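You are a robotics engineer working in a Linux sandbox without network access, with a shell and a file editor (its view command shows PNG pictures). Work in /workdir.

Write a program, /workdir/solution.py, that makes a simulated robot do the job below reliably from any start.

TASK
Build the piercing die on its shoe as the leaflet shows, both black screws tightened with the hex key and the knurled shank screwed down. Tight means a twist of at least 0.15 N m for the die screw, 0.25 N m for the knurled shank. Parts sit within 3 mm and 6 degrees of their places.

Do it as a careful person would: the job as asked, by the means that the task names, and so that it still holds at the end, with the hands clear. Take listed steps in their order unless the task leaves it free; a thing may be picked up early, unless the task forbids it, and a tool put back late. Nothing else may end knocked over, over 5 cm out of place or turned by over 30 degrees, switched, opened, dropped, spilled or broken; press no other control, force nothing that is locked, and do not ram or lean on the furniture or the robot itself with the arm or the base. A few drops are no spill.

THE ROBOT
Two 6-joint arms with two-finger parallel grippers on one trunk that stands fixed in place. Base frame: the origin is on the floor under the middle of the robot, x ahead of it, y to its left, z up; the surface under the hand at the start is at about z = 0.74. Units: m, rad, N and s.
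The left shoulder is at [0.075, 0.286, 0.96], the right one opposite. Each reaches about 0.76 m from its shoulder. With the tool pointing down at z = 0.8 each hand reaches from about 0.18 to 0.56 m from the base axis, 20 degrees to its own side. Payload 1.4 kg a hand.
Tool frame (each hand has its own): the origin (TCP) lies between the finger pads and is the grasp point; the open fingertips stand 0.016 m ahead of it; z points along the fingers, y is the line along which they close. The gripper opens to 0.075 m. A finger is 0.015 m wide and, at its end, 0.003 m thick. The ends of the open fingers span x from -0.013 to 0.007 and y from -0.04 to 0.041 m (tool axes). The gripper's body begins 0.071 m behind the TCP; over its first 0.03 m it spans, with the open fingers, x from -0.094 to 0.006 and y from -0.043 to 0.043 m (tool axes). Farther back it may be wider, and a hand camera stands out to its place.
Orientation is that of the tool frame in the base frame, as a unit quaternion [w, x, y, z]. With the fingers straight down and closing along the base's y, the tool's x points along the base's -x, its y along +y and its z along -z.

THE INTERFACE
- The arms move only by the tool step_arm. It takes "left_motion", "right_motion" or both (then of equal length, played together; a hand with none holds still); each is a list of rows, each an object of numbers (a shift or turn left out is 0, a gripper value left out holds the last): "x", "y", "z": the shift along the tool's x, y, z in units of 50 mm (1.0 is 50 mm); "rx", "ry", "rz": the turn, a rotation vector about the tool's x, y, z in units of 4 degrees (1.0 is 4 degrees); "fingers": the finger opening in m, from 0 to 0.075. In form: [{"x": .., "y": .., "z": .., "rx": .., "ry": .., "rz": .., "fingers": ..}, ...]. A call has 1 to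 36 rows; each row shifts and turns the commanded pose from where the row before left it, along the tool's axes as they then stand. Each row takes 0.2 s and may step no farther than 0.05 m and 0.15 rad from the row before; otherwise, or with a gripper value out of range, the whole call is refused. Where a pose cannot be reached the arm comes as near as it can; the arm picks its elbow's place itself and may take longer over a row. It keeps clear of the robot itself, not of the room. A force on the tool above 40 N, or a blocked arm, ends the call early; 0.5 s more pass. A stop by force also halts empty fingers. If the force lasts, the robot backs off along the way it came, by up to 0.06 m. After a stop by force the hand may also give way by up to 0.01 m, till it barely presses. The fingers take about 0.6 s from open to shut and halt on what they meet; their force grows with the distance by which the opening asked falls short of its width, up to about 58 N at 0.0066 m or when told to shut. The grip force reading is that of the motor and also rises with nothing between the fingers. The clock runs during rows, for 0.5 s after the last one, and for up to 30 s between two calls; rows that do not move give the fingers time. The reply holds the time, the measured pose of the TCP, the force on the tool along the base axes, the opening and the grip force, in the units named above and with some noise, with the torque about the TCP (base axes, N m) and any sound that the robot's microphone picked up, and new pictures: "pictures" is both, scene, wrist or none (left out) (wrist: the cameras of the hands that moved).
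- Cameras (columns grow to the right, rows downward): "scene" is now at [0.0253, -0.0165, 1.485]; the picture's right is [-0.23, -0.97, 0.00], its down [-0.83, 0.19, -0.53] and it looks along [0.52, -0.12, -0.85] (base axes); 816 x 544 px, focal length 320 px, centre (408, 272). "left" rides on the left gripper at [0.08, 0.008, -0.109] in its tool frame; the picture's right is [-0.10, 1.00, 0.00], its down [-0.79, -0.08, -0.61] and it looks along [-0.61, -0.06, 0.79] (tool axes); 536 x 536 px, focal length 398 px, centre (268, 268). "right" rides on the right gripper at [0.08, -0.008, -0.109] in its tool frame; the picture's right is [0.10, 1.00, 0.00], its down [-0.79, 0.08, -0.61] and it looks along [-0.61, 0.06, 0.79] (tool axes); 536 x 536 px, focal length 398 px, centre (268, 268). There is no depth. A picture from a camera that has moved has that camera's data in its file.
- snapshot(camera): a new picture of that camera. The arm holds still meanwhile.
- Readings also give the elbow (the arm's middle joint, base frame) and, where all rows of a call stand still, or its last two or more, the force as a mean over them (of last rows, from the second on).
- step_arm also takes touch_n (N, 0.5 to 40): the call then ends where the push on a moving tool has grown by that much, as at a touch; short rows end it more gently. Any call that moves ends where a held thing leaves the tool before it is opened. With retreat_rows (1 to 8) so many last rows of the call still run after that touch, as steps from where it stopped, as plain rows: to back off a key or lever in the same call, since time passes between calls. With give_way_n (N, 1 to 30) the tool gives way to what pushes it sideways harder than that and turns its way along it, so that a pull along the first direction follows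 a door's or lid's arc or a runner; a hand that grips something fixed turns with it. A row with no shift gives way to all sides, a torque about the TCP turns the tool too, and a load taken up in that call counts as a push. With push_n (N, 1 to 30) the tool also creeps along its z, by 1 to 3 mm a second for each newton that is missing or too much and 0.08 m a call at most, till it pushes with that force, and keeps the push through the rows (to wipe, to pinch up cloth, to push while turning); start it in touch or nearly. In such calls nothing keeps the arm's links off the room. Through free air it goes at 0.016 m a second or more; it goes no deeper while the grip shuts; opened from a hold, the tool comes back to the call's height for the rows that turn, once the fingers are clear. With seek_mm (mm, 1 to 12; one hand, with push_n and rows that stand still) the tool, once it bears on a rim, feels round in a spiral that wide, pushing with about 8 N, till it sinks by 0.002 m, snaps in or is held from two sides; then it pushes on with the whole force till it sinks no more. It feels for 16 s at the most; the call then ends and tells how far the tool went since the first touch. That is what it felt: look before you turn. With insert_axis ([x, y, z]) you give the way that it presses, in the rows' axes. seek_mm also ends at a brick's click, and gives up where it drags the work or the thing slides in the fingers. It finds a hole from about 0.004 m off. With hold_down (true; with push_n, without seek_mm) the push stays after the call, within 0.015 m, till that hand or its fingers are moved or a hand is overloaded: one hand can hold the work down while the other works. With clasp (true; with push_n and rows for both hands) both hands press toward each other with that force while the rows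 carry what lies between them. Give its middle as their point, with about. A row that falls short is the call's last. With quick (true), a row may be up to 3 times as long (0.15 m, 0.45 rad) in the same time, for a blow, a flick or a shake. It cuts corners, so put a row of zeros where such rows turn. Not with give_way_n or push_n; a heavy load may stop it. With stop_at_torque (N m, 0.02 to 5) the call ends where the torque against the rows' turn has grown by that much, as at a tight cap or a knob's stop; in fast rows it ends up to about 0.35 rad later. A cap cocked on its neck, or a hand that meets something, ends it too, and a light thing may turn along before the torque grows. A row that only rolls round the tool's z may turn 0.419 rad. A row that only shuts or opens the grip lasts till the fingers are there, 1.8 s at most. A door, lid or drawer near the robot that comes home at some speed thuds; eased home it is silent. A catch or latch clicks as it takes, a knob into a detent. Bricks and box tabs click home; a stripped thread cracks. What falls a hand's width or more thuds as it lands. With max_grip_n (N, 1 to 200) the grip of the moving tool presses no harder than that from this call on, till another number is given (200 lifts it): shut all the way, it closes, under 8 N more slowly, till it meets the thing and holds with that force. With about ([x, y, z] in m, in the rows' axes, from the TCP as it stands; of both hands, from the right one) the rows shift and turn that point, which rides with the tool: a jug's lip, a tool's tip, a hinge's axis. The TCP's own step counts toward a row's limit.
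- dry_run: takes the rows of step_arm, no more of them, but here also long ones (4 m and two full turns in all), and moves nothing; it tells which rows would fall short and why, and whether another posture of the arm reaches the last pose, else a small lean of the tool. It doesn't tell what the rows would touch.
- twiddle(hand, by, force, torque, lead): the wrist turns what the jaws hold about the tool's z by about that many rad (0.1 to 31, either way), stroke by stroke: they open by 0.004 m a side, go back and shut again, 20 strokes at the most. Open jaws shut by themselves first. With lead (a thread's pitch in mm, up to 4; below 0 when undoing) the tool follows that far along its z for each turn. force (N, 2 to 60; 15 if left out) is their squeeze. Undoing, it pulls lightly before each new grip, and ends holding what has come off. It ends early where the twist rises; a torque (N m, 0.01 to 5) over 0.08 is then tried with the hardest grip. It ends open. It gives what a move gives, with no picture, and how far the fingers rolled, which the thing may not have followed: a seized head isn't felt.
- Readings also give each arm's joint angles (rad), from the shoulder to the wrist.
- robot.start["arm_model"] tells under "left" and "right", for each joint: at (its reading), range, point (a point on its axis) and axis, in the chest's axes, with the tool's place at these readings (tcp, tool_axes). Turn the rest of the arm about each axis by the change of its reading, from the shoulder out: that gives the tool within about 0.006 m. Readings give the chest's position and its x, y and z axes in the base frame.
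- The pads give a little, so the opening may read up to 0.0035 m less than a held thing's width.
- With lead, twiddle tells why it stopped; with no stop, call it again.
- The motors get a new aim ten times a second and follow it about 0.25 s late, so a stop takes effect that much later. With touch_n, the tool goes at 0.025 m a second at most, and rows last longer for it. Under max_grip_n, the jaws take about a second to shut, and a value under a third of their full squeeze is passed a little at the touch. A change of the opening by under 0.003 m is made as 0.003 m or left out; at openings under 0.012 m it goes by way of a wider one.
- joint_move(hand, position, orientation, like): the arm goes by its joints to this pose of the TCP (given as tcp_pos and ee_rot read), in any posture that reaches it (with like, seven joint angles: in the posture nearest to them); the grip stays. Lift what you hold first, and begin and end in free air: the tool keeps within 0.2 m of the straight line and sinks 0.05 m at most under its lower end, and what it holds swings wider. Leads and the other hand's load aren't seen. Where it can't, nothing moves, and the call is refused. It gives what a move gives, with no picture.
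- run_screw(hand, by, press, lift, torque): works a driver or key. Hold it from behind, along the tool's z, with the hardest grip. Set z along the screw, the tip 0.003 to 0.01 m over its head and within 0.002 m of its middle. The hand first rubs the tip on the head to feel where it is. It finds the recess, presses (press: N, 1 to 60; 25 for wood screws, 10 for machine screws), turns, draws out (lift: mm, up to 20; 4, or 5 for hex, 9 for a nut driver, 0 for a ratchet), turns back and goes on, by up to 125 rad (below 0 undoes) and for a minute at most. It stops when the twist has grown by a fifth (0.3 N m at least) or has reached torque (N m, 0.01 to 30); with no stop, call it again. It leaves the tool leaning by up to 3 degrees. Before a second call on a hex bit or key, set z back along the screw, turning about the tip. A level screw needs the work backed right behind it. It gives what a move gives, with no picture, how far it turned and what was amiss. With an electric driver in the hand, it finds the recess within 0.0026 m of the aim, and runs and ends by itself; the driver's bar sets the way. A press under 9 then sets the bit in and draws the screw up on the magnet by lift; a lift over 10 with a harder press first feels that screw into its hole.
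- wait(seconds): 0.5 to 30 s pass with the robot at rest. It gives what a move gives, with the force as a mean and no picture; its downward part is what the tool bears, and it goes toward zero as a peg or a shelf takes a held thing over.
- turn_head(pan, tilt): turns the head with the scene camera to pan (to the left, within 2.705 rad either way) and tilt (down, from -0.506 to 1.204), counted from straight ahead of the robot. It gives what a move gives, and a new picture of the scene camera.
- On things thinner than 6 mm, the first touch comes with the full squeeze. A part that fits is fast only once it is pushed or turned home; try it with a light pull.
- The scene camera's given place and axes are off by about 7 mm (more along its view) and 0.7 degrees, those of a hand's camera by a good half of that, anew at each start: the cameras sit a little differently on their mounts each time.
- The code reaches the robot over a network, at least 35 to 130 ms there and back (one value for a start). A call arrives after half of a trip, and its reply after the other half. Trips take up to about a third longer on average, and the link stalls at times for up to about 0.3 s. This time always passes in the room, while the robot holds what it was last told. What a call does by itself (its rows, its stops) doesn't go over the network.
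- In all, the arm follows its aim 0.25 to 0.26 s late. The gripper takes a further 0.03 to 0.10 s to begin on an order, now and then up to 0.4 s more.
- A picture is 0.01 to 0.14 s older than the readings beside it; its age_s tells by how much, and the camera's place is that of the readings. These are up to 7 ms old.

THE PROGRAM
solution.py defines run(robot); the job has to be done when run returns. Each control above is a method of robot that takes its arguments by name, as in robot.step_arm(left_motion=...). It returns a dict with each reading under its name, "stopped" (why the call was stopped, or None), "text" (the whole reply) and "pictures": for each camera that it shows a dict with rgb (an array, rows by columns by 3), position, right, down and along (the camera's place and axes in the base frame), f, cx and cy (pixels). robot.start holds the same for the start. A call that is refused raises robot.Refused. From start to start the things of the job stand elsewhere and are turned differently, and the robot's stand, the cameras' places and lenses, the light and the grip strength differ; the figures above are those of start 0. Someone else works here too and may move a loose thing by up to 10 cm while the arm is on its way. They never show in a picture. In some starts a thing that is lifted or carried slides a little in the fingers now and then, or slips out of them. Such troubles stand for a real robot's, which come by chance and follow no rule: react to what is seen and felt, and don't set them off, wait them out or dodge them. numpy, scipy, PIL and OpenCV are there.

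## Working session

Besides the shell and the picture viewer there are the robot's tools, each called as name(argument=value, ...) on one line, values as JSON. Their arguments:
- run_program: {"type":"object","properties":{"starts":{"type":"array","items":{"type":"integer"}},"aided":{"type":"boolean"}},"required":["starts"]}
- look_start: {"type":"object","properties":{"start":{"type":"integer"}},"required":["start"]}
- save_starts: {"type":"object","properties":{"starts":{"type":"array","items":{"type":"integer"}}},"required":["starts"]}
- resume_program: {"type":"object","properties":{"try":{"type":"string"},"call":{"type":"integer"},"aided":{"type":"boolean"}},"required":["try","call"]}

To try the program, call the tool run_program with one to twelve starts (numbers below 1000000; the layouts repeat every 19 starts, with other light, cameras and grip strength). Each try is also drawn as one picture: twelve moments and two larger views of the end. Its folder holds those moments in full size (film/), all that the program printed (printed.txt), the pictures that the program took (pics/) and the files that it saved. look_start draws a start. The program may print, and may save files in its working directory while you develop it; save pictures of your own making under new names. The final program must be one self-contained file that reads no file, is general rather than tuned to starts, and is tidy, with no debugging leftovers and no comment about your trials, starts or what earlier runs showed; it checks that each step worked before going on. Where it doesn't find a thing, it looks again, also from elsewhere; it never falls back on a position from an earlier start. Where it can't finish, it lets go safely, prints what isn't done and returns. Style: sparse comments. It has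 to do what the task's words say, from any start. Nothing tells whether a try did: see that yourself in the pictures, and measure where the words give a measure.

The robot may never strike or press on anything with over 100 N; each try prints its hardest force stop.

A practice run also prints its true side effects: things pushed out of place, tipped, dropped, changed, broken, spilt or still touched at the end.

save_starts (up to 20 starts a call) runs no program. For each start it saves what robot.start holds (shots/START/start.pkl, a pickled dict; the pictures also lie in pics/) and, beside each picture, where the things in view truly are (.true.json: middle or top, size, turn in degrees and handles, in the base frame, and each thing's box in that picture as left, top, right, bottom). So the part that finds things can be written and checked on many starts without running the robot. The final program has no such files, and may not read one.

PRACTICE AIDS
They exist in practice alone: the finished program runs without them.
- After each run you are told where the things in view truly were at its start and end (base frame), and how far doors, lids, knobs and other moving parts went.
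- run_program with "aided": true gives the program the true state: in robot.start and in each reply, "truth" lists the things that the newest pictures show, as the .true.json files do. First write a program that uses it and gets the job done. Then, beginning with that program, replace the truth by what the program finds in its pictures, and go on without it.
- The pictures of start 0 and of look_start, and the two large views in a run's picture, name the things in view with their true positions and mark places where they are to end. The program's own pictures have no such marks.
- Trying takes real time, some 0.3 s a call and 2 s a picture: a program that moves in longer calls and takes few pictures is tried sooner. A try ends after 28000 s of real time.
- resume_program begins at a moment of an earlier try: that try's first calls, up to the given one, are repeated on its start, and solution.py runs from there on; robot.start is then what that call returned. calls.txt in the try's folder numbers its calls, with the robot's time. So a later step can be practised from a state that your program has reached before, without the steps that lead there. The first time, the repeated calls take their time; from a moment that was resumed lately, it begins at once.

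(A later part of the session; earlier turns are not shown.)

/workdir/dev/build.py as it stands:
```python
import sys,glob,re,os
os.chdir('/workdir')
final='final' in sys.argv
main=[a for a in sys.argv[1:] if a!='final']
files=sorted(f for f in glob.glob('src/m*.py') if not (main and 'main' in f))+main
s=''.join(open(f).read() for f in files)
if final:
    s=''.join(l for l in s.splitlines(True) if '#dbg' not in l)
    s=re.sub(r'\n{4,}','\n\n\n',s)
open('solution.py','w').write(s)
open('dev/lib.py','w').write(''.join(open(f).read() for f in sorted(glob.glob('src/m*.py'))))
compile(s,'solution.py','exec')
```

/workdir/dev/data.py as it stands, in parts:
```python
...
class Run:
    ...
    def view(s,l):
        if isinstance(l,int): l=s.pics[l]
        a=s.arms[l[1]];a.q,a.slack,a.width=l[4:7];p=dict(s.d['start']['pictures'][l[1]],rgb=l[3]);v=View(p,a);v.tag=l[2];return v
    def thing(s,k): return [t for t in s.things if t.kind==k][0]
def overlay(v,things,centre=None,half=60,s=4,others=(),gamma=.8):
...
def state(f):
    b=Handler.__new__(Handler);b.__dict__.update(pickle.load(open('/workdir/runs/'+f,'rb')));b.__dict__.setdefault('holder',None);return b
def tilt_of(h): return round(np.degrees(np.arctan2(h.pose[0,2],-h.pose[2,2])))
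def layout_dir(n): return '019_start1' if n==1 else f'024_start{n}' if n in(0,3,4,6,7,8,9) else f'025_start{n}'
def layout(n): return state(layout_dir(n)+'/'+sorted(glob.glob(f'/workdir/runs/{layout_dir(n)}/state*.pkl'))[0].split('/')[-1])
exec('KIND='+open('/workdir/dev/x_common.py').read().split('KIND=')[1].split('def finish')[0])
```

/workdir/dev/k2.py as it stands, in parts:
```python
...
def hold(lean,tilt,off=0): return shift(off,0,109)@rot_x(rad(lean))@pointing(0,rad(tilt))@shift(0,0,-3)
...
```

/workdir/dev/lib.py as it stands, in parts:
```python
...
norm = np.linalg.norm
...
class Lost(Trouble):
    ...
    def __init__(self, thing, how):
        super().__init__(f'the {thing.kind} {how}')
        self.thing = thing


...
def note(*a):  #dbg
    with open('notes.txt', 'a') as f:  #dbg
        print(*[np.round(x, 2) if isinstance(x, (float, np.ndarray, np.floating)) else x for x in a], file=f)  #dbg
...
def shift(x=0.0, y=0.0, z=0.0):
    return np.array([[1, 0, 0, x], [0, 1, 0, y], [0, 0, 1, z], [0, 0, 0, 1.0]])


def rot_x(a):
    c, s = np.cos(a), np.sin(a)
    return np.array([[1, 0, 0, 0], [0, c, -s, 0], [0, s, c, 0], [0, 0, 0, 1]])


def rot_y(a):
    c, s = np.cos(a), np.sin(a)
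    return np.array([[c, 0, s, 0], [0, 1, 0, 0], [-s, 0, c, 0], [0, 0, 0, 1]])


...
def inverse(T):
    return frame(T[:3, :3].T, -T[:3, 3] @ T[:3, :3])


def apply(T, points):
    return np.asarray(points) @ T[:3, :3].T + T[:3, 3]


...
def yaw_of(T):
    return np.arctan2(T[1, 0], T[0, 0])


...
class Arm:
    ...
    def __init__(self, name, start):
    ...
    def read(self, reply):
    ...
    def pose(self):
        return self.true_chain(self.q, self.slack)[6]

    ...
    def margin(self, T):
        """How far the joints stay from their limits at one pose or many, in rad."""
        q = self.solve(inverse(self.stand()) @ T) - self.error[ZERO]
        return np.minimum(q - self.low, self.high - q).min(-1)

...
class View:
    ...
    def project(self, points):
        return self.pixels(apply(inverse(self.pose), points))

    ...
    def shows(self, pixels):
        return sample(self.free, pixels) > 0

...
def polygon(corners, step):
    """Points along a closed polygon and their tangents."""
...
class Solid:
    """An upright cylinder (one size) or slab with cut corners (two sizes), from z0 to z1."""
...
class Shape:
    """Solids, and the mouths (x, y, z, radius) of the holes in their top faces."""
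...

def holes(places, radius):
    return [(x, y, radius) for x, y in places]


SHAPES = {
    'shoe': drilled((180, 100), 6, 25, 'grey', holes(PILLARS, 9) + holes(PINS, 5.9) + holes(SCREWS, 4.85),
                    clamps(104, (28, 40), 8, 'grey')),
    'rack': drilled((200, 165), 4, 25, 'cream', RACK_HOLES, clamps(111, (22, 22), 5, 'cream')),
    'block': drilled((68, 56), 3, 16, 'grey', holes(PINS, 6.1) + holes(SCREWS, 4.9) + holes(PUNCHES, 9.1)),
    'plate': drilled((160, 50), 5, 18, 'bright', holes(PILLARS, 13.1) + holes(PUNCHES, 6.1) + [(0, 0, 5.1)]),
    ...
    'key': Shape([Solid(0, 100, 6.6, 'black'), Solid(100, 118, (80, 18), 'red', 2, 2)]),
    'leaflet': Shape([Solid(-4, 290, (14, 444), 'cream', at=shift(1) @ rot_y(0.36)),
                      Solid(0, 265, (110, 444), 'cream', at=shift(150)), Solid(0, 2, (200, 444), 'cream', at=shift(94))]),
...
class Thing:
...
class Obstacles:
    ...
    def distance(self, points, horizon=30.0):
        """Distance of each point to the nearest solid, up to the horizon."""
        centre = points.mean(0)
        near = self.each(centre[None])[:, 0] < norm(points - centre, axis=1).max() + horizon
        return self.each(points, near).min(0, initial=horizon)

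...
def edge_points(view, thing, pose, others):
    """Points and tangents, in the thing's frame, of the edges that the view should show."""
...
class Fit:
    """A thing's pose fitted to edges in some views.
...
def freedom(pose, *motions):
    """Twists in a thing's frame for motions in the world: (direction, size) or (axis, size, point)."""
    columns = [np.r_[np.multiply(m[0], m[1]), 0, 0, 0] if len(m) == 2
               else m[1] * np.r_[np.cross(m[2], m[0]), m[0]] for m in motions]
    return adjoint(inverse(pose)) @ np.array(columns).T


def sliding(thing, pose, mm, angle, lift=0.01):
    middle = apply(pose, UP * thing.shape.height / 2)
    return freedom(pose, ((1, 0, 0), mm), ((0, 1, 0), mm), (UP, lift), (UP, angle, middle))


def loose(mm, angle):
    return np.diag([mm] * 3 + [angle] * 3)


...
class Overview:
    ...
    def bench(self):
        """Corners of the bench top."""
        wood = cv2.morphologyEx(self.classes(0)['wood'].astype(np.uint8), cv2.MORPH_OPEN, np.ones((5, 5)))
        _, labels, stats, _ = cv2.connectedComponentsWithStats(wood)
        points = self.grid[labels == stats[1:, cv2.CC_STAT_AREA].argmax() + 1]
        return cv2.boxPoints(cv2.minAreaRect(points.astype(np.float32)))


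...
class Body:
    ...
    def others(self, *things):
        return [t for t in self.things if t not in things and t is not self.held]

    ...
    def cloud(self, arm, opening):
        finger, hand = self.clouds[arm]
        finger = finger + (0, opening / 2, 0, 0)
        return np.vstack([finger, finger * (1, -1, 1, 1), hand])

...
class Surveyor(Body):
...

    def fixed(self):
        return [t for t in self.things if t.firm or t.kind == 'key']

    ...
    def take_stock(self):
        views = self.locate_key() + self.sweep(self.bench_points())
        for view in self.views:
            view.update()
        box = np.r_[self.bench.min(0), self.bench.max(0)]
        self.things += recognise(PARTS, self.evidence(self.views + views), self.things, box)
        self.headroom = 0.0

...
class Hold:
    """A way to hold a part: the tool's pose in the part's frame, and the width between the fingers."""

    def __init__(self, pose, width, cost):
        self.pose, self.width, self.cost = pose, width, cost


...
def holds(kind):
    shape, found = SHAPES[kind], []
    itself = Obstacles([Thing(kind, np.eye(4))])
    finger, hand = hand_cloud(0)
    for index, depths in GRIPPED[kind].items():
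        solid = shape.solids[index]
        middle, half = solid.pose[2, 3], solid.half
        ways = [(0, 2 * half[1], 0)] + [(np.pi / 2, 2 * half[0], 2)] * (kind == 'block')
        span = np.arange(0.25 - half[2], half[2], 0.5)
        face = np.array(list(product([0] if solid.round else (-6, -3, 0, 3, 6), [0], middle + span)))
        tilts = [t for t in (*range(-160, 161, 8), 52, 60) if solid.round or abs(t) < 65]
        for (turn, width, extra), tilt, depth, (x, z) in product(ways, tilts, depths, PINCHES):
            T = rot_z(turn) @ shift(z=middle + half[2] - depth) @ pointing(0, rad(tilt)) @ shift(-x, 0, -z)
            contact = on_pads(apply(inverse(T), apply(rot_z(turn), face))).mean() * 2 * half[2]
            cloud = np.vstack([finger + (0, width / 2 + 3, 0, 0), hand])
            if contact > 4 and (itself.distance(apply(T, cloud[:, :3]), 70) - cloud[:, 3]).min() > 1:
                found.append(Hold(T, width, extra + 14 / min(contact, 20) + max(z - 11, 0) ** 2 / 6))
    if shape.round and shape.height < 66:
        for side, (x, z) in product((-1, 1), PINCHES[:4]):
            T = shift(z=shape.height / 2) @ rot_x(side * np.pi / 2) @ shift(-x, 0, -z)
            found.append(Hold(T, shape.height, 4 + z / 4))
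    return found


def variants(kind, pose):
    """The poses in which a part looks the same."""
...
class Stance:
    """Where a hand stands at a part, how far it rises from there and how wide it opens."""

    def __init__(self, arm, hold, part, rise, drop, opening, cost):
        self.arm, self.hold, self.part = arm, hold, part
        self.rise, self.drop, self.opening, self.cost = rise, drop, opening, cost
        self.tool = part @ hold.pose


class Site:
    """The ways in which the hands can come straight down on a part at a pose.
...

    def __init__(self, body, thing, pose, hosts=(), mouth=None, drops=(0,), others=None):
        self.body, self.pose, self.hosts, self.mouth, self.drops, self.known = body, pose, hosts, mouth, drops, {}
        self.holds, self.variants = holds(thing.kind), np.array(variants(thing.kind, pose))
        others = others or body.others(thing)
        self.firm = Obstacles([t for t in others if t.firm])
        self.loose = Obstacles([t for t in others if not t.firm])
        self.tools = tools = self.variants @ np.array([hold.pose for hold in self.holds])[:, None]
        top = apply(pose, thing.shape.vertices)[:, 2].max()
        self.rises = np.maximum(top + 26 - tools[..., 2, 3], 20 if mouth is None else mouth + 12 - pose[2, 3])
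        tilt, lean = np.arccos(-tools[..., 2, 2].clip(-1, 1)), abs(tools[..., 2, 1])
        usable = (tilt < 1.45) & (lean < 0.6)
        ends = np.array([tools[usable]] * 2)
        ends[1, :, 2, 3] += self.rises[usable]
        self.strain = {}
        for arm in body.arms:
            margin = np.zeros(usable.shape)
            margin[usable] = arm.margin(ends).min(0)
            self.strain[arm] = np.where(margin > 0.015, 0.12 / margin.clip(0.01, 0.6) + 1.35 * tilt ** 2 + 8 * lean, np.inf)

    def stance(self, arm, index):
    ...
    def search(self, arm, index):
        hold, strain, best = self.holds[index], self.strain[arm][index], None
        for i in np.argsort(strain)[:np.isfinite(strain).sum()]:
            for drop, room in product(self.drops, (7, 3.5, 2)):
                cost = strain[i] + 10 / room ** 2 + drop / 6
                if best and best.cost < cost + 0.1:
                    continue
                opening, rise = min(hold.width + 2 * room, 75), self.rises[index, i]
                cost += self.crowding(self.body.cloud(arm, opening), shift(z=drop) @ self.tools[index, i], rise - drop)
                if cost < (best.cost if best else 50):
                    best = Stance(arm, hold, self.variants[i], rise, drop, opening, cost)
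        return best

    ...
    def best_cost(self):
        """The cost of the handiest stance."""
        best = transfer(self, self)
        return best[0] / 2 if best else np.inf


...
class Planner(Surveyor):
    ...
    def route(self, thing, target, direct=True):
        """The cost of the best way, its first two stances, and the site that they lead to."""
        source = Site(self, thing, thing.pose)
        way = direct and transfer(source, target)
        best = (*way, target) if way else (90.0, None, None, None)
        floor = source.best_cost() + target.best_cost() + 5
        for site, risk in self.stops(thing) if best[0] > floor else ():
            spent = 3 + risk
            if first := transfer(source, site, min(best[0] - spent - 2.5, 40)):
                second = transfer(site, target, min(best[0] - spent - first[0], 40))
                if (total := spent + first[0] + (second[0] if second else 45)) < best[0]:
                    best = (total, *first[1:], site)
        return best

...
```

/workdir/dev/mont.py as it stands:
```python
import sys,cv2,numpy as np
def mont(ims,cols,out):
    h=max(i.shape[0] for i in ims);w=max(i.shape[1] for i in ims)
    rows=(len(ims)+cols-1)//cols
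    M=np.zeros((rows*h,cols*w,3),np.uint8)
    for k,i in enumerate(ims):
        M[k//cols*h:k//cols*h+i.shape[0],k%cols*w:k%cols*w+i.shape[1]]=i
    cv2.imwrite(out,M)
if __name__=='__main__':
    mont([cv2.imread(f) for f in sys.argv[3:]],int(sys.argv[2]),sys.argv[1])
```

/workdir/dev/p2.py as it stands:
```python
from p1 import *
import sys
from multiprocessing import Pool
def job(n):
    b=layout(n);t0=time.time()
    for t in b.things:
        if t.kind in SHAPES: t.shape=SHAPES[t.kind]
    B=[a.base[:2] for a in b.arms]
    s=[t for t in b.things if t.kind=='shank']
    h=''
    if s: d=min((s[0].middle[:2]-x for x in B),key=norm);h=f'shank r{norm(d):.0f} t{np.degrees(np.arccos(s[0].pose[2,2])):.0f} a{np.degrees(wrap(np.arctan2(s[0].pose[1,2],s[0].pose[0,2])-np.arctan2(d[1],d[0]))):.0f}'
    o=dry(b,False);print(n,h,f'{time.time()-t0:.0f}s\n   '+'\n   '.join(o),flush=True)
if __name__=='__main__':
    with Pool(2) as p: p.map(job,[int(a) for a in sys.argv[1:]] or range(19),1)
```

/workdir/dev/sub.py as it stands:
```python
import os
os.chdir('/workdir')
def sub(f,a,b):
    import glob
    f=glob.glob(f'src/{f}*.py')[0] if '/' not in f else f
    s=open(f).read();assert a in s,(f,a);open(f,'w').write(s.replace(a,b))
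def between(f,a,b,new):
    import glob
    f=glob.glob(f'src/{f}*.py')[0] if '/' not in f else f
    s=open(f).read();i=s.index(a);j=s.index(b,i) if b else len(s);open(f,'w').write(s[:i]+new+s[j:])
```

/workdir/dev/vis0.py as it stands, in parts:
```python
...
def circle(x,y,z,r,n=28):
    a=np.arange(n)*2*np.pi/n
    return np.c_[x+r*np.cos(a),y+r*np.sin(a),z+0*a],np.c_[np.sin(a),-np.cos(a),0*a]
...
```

View /workdir/v/a.png

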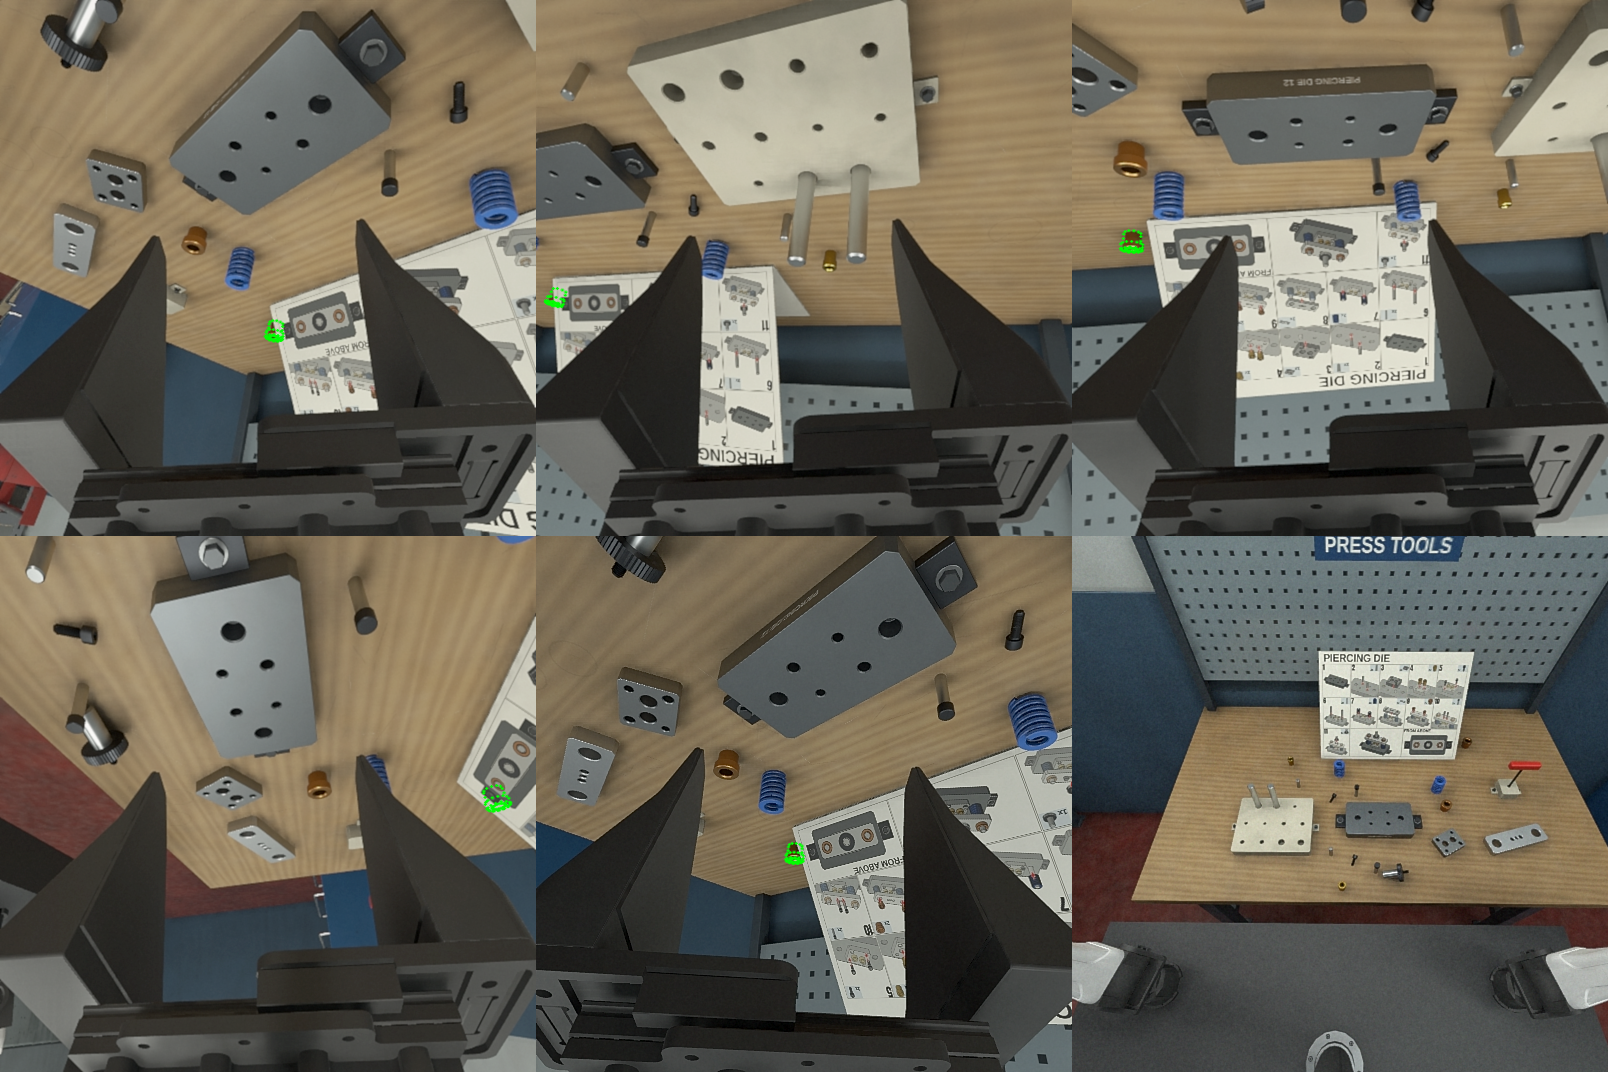

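```bash
cd /workdir && export OMP_NUM_THREADS=1 OPENBLAS_NUM_THREADS=1 && PYTHONPATH=dev python - <<'E'
from sub import *
sub('m7','''    def __init__(self, pose, width, cost):
        self.pose, self.width, self.cost = pose, width, cost
''','''    def __init__(self, pose, pinch, width, cost):
        self.pose, self.pinch, self.width, self.cost = pose, pinch, width, cost

    def askew(self, angle):
        """The tool's pose for a grip in which the jaws swing the part round by an angle."""
        point = apply(self.pose, self.pinch)
        return shift(*point) @ rot_x(angle) @ shift(*-point) @ self.pose
''')
sub('m7',"Hold(T, width, extra","Hold(T, (x, 0, z), width, extra")
sub('m7',"Hold(T, shape.height, 4","Hold(T, (x, 0, z), shape.height, 4")
sub('m7',"drops=(0,), others=None):","drops=(0,), others=None, skews=(0,)):")
sub('m7',"        self.holds, self.variants = holds(thing.kind), np.array(variants(thing.kind, pose))\n","        self.holds, parts = holds(thing.kind), np.array(variants(thing.kind, pose))\n")
sub('m7',"        self.tools = tools = self.variants @ np.array([hold.pose for hold in self.holds])[:, None]\n",
"""        self.tools = tools = np.concatenate([parts @ np.array([h.askew(a) if a else h.pose for h in self.holds])[:, None]
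                                             for a in skews], 1)
""")
sub('m7',"""            self.strain[arm] = np.where(margin > 0.015, 0.12 / margin.clip(0.01, 0.6) + 1.35 * tilt ** 2 + 8 * lean, np.inf)
""","""            self.strain[arm] = np.where(margin > 0.015, 0.12 / margin.clip(0.01, 0.6) + awkward, np.inf)
""")
sub('m7',"        ends = np.array([tools[usable]] * 2)\n","        awkward = 1.35 * tilt ** 2 + 8 * lean + 10 * np.repeat(np.abs(skews), len(parts))\n        ends = np.array([tools[usable]] * 2)\n")
sub('m7',"best = Stance(arm, hold, self.variants[i], rise, drop, opening, cost)","best = Stance(arm, hold, self.tools[index, i], rise, drop, opening, cost)")
sub('m7','''    def __init__(self, arm, hold, part, rise, drop, opening, cost):
        self.arm, self.hold, self.part = arm, hold, part
        self.rise, self.drop, self.opening, self.cost = rise, drop, opening, cost
        self.tool = part @ hold.pose
''','''    def __init__(self, arm, hold, tool, rise, drop, opening, cost):
        self.arm, self.hold, self.tool, self.part = arm, hold, tool, tool @ inverse(hold.pose)
        self.rise, self.drop, self.opening, self.cost = rise, drop, opening, cost
''')
sub('m7',"""        way = direct and""","""        if source.best_cost() > 7:
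            source = Site(self, thing, thing.pose, skews=(0, -0.2, 0.2))
        way = direct and""")
E
python dev/build.py dev/x_common.py dev/x_c.py && cd dev && timeout 570 python p2.py 4 10 11 12 18 6
```

```text
10 shank r617 t108 a160 22s
   screw l c10.7 a-40 (2.7,4.0,4.0) drop6 1s
4 shank r295 t108 a59 34s
   bush NO WAY [ 753.68 -399.72   13.5 ]
12 shank r588 t108 a62 21s
   button NO WAY [ 671.52 -506.7    12.5 ]
   screw r c12.7 a-40 (4.6,6.2,1.9) drop3 2s
11 shank r290 t108 a-24 36s
   pin r c17.6 a-40 (4.6,11.3,1.7) drop3 8s
   shank r c9.6 a80 (1.5,5.0,3.2) drop0 1s
6 shank r406 t0 a24 26s
   
18 shank r589 t108 a102 33s
   screw l c21.4 a180 (7.5,2.8,2.3) drop0 2s from [377.  67.   6.] VIA [300.  -6.   4.] 0.2
```

```bash
cd /workdir/dev && export OMP_NUM_THREADS=1 OPENBLAS_NUM_THREADS=1 && cat > k6.py <<'E'
from data import *
b=layout(4);a=b.arms[1];r=Run(layout_dir(4))
t=[t for t in b.things if t.kind=='bush'][1]
S=Site(b,t,t.pose,skews=(0,-.2,.2));o=[]
for i,h in enumerate(S.holds):
  for j in np.nonzero(np.isfinite(S.strain[a][i]))[0]:
    T=S.tools[i,j];c=b.cloud(a,h.width+7);P=apply(T,c[:,:3]);d=S.firm.distance(P,60)-c[:,3]
    o.append((min((P[:,2]-c[:,3]).min(),d.min()).round(1),tilt_of(h),j//24,(P[:,2]-c[:,3]).min().round(1),d.min().round(1),c[d.argmin()],(S.loose.distance(P,60)-c[:,3]).min().round(1)))
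for x in sorted(o,key=lambda x:-x[0])[:8]: print(x)
V=[r.view(l) for l in r.pics]
L=Thing('leaflet',b.leaflet.pose)
ims=[]
for v in V:
    c=apply(L.pose@shift(1)@rot_y(.36),polygon(np.array([(0,-222,0),(0,222,0),(0,222,290),(0,-222,290.)]),8)[0]);p=v.project(c)
    if v.shows(p).sum()>45 and len(ims)<6:
        im=v.rgb[:,:,::-1].copy()
        for q in p: cv2.circle(im,tuple(q.astype(int).tolist()),1,(0,0,255),-1)
        ims.append(im)
mont(ims,3,'../v/a.png')
E
python k6.py
```

```text
(np.float64(-3.4), 56, np.int64(2), np.float64(3.5), np.float64(-3.4), array([  7.  ,  39.17, -30.  ,   1.14]), np.float64(11.2))
(np.float64(-3.4), 56, np.int64(2), np.float64(1.5), np.float64(-3.4), array([  7.  ,  39.17, -30.  ,   1.14]), np.float64(10.1))
(np.float64(-3.7), 56, np.int64(2), np.float64(2.1), np.float64(-3.7), array([  7.  ,  39.17, -30.  ,   1.14]), np.float64(10.8))
(np.float64(-3.7), 56, np.int64(2), np.float64(0.1), np.float64(-3.7), array([  7.  ,  39.17, -30.  ,   1.14]), np.float64(9.4))
(np.float64(-3.8), 60, np.int64(1), np.float64(-3.8), np.float64(-1.1), array([-50.  ,  30.9 , -30.  ,   1.63]), np.float64(-0.5))
(np.float64(-4.2), 56, np.int64(2), np.float64(-0.2), np.float64(-4.2), array([  7.  ,  39.17, -30.  ,   1.14]), np.float64(9.8))
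(np.float64(-4.2), 56, np.int64(2), np.float64(-2.2), np.float64(-4.2), array([ -6.8 ,  43.06, -38.  ,   1.36]), np.float64(8.5))
(np.float64(-4.8), 56, np.int64(1), np.float64(6.7), np.float64(-4.8), array([-50.  ,  30.9 , -30.  ,   1.63]), np.float64(11.2))
```

View /workdir/v/a.png

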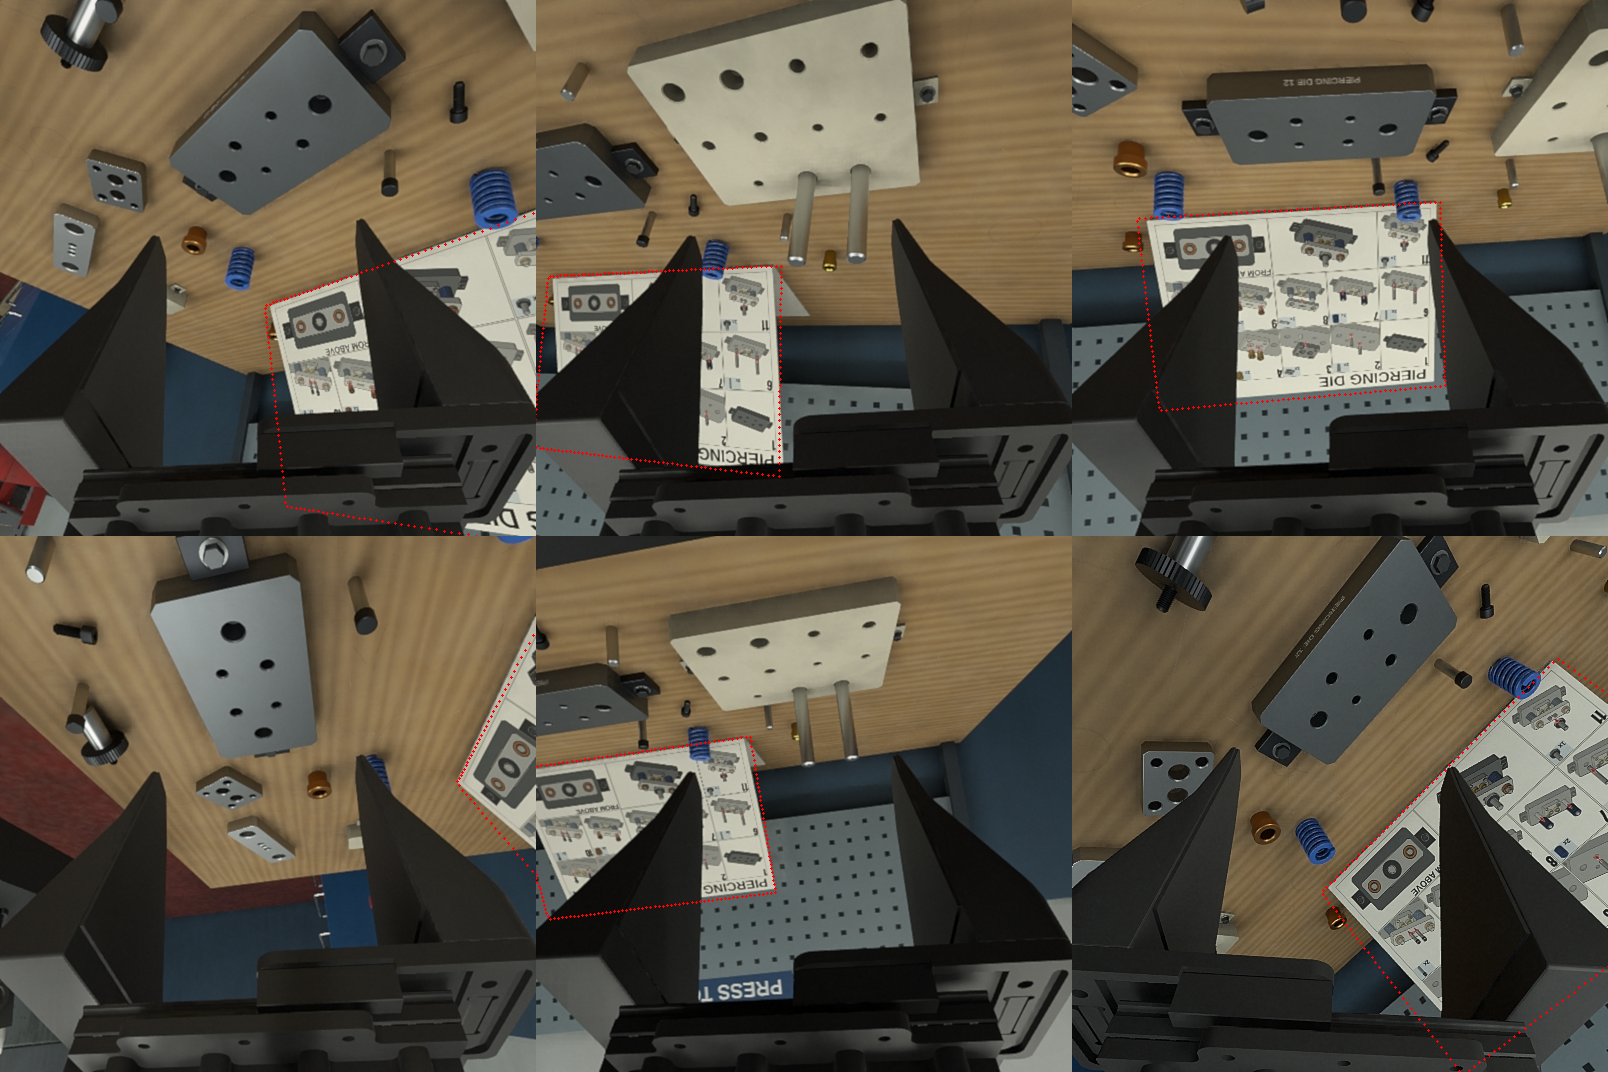

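```bash
cd /workdir/dev && export OMP_NUM_THREADS=1 OPENBLAS_NUM_THREADS=1 && cat > k6.py <<'E'
from data import *
for n in (4,2,7,11,15):
  b=layout(n);r=Run(layout_dir(n));V=[r.view(l) for l in r.pics];o=[]
  for w,h in ((416,270),(420,270),(424,270),(420,264),(420,276),(420,282)):
    SHAPES['card']=Shape([Solid(-1,0,(h,w),'cream',chamfer=0)])
    T=b.leaflet.pose@rot_y(.36)@shift(z=h/2)@rot_y(-np.pi/2);c=Thing('card',T)
    F=np.c_[sliding(c,T,6,.03,3),freedom(T,(T[:3,1],.05,b.leaflet.pose[:3,3]))]
    f=Fit(V,c,T,F,b.others(b.leaflet),(10,6,4,2,2))
    o.append(f'{w}x{h} {f.share:.2f} {f.moved*[6,6,3,1.7,.05]}')
  print(n,f.count,*o,sep='\n   ')
E
python k6.py
```

```text
4
   1138
   416x270 0.56 [-7.76  0.4   3.85  1.44  0.17]
   420x270 0.64 [-7.18  3.2   3.25  1.11  0.16]
   424x270 0.61 [-6.87  3.25  2.58  1.32  0.17]
   420x264 0.61 [-6.73  3.2   3.11  1.16  0.15]
   420x276 0.60 [-7.2   2.93  3.39  1.06  0.18]
   420x282 0.62 [-7.16  3.08  3.38  1.05  0.17]
2
   743
   416x270 0.40 [-1.16  0.56  1.06  0.57  0.08]
   420x270 0.40 [-1.26  4.02  0.84  0.53  0.09]
   424x270 0.40 [-1.34  3.96  0.93  0.51  0.07]
   420x264 0.41 [-1.14  3.84  0.68  0.51  0.08]
   420x276 0.40 [-1.21  3.87  0.82  0.52  0.08]
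   420x282 0.40 [-1.39  4.    0.83  0.45  0.08]
7
   1250
   416x270 0.57 [-3.76  1.97  4.92  0.17  0.15]
   420x270 0.60 [-4.01 -0.16  4.15  0.49  0.17]
   424x270 0.56 [-3.5   0.36  3.75  0.42  0.18]
   420x264 0.58 [-3.93 -0.18  4.    0.51  0.16]
   420x276 0.57 [-4.09 -0.2   4.22  0.48  0.17]
   420x282 0.57 [-4.   -0.21  4.11  0.51  0.17]
11
   1650
   416x270 0.48 [-5.9   7.65  3.83 -0.91  0.17]
   420x270 0.52 [-6.02  7.32  3.46 -0.4   0.17]
   424x270 0.46 [-5.48  6.9   3.19 -0.06  0.17]
   420x264 0.48 [-5.55  7.49  3.52 -0.38  0.16]
   420x276 0.48 [-6.03  7.08  3.67 -0.43  0.18]
   420x282 0.49 [-5.99  7.23  3.65 -0.37  0.18]
15
   1450
   416x270 0.62 [-5.13  5.51  2.4  -0.14  0.13]
   420x270 0.68 [-6.24  6.17  2.98 -0.13  0.15]
   424x270 0.66 [-5.79  8.1   2.8  -0.31  0.16]
   420x264 0.68 [-6.01  6.17  2.96 -0.13  0.15]
   420x276 0.67 [-6.29  6.25  3.03 -0.13  0.16]
   420x282 0.69 [-6.31  6.23  3.06 -0.12  0.15]
```

```bash
cd /workdir/dev && export OMP_NUM_THREADS=1 OPENBLAS_NUM_THREADS=1 && cat > k6.py <<'E'
from data import *
ims=[]
for n in (4,7,15):
  b=layout(n);r=Run(layout_dir(n));V=[r.view(l) for l in r.pics];o=[]
  for w,h in ((420,280),(420,290),(420,297),(420,305),(420,315)):
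    SHAPES['card']=Shape([Solid(-1,0,(h,w),'cream',chamfer=0)])
    T=b.leaflet.pose@shift(-3,0,2)@rot_y(.52)@shift(z=h/2)@rot_y(-np.pi/2);c=Thing('card',T)
    F=np.c_[sliding(c,T,6,.03,3),freedom(T,(T[:3,1],.05,b.leaflet.pose[:3,3]))]
    f=Fit(V,c,T,F,b.others(b.leaflet),(10,6,4,2,2))
    o.append(f'{w}x{h} {f.share:.2f} {f.moved*[6,6,3,1.7,.05]}')
    if h==297:
      c.pose=f.pose;ims+=[overlay(v,[c],s=1) for v in sorted(V,key=lambda v:-len(edge_points(v,c,c.pose,[])[0]))[:2]]
  print(n,f.count,*o,sep='\n   ')
mont(ims,3,'../v/a.png')
E
python k6.py
```

```text
4
   1080
   420x280 0.60 [-3.93  2.68  2.44  1.    0.03]
   420x290 0.62 [-3.8   3.31  2.47  1.06  0.01]
   420x297 0.61 [-3.78  3.38  2.45  1.07  0.01]
   420x305 0.62 [-3.86  2.92  2.38  1.    0.03]
   420x315 0.60 [-3.86  2.9   2.37  1.    0.03]
7
   1175
   420x280 0.55 [-0.98 -0.69  3.27  0.51  0.02]
   420x290 0.57 [-0.65 -0.47  3.14  0.46  0.01]
   420x297 0.60 [-0.6  -0.51  3.14  0.47  0.  ]
   420x305 0.58 [-1.03 -0.34  3.29  0.5   0.03]
   420x315 0.57 [-0.77 -0.48  3.15  0.47  0.01]
15
   1389
   420x280 0.68 [-3.01  6.57  2.31 -0.14 -0.  ]
   420x290 0.70 [-2.96  6.57  2.28 -0.15 -0.01]
   420x297 0.71 [-2.84  6.51  2.22 -0.15 -0.01]
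   420x305 0.67 [-3.29  6.64  2.47 -0.15  0.  ]
   420x315 0.68 [-2.96  6.5   2.26 -0.15 -0.01]
```

View /workdir/v/a.png

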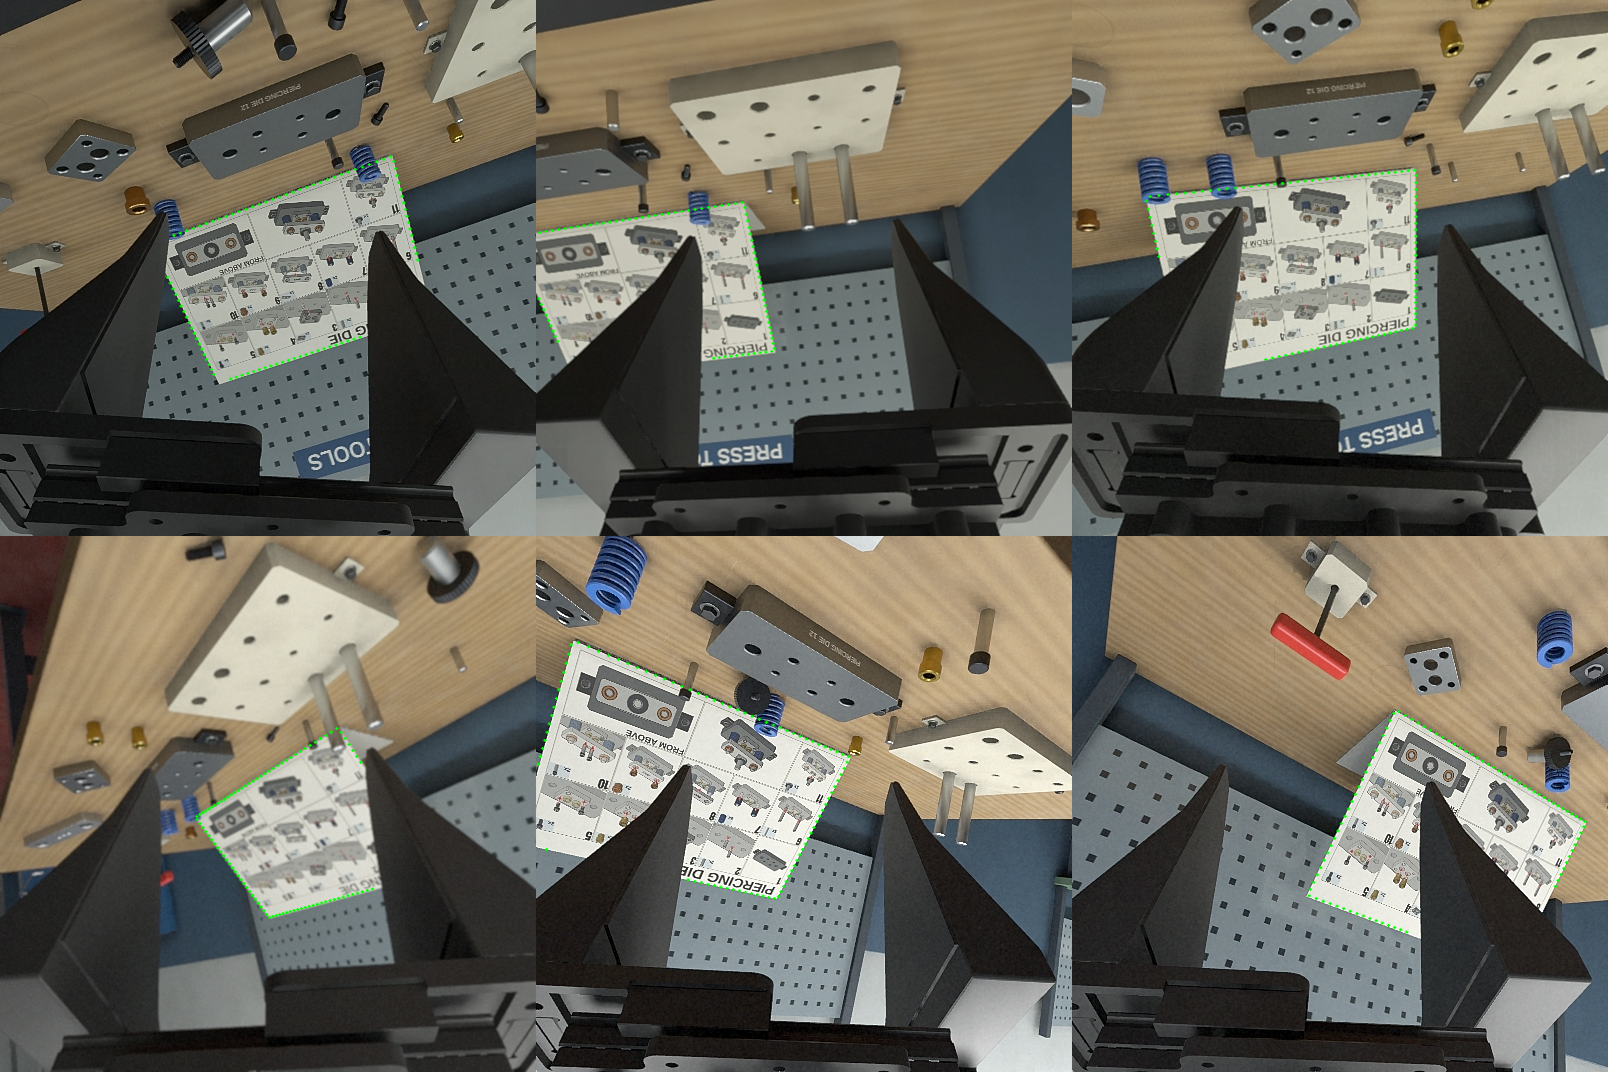

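```bash
cd /workdir && export OMP_NUM_THREADS=1 OPENBLAS_NUM_THREADS=1 && PYTHONPATH=dev python - <<'E'
from sub import *
between('m3',"    'leaflet': Shape(","    'die':","""    'leaflet': Shape([Solid(0, 300, (150, 423), 'cream', at=LEAN @ shift(74)), Solid(0, 4, (300, 423), 'cream', at=shift(149))]),
    'card': Shape([Solid(-1, 0, (297, 420), 'cream', chamfer=0)]),
""")
sub('m3',"\n\ndef holes(places","LEAN = shift(z=4) @ rot_y(np.pi / 6)\n\n\ndef holes(places")
sub('m6',"    def fixed(self):",'''    def locate_leaflet(self, views):
        face = LEAN @ shift(z=148.5) @ rot_y(-np.pi / 2)
        card = Thing('card', self.leaflet.pose @ shift(-5) @ face)
        fit = Fit(views, card, card.pose, sliding(card, card.pose, 6, 0.03, 1), self.others(self.leaflet), (10, 6, 4, 2, 2))
        note('leaflet', fit.share, fit.count, fit.moved)  #dbg
        self.leaflet.pose = (fit.pose if fit.share > 0.3 else card.pose) @ inverse(face)

    def fixed(self):''')
sub('m6',"        box = np.r_[self.bench.min(0)","        self.locate_leaflet(self.views + views)\n        box = np.r_[self.bench.min(0)")
s=open('dev/data.py').read()
s=s.replace("def layout(n): return state(","def layout(n):\n    b=layout0(n)\n    for t in b.things: t.shape=SHAPES[t.kind]\n    r=Run(layout_dir(n));b.views=[r.view(l) for l in r.pics];b.locate_leaflet(b.views);b.truth=r.truth\n    return b\ndef layout0(n): return state(")
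open('dev/data.py','w').write(s)
E
python dev/build.py dev/x_common.py dev/x_c.py && cd dev && timeout 570 python p2.py 4 10; cat > k7.py <<'E'
from data import *
ims=[]
for n in range(19):
    b=layout0(n);B=b.bench;print(n,round(norm(B[1]-B[0])),round(norm(B[2]-B[1])),B.mean(0),apply(inverse(b.shoe.pose),np.r_[B.mean(0),0])[:2],round(yaw_of(b.shoe.pose)*57.3,1),round(np.degrees(np.arctan2(*(B[1]-B[0])[::-1]))%90,1))
    if n in(2,12,14,16):
        im=b.scene.rgb[:,:,::-1].copy();cv2.polylines(im,[b.scene.project(np.c_[B,[0]*4]).astype(np.int32)],True,(0,255,0));ims.append(im)
mont(ims,2,'../v/a.png')
E
python k7.py
```

```text
10 shank r617 t108 a160 25s
   screw l c10.7 a-40 (2.7,4.0,4.0) drop6 1s
4 shank r295 t108 a59 41s
   
0 699 1192 [ 634.6  -165.71] [  -2.97 -126.92] 90.0 89.4
1 698 1197 [ 573.69 -115.73] [  -0.57 -125.4 ] 89.6 89.3
2 690 1203 [475.  -15.5] [  -3.62 -133.84] 90.5 0.0
3 702 1200 [ 541. -104.] [   2.25 -130.  ] 90.5 0.0
4 1210 708 [ 587.56 -105.39] [  -2.39 -126.82] 91.0 0.6
5 1205 708 [ 539.07 -101.43] [   2.66 -132.96] 90.8 0.2
6 713 1205 [629.23 -69.5 ] [  -2.3  -126.26] 89.5 89.3
7 692 1194 [ 577.99 -119.21] [  -1.55 -126.96] 89.3 89.2
8 1204 709 [589.55   6.7 ] [  -2.11 -129.7 ] 92.5 2.0
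9 1203 711 [632.5 -57.5] [  -1.7  -129.84] 90.7 0.0
10 700 1190 [ 639.72 -104.04] [   4.99 -130.96] 90.1 89.8
11 706 1207 [ 582.62 -319.2 ] [   3.38 -128.56] 88.6 88.2
12 695 1202 [629.42 -82.27] [   1.04 -127.  ] 88.2 87.9
13 717 1215 [653.5  32.5] [  -6.04 -134.34] 90.0 0.0
14 1199 705 [ 545.99 -141.58] [  -2.09 -127.99] 92.3 2.1
15 1203 703 [629.09 -51.91] [  -0.01 -130.97] 91.0 0.8
16 1195 686 [485.11 202.52] [  -0.61 -133.9 ] 91.7 1.4
17 1208 706 [540.23   4.21] [  -1.52 -130.96] 92.0 1.9
18 1206 705 [ 590.96 -108.9 ] [  -3.14 -131.82] 90.8 0.4
```

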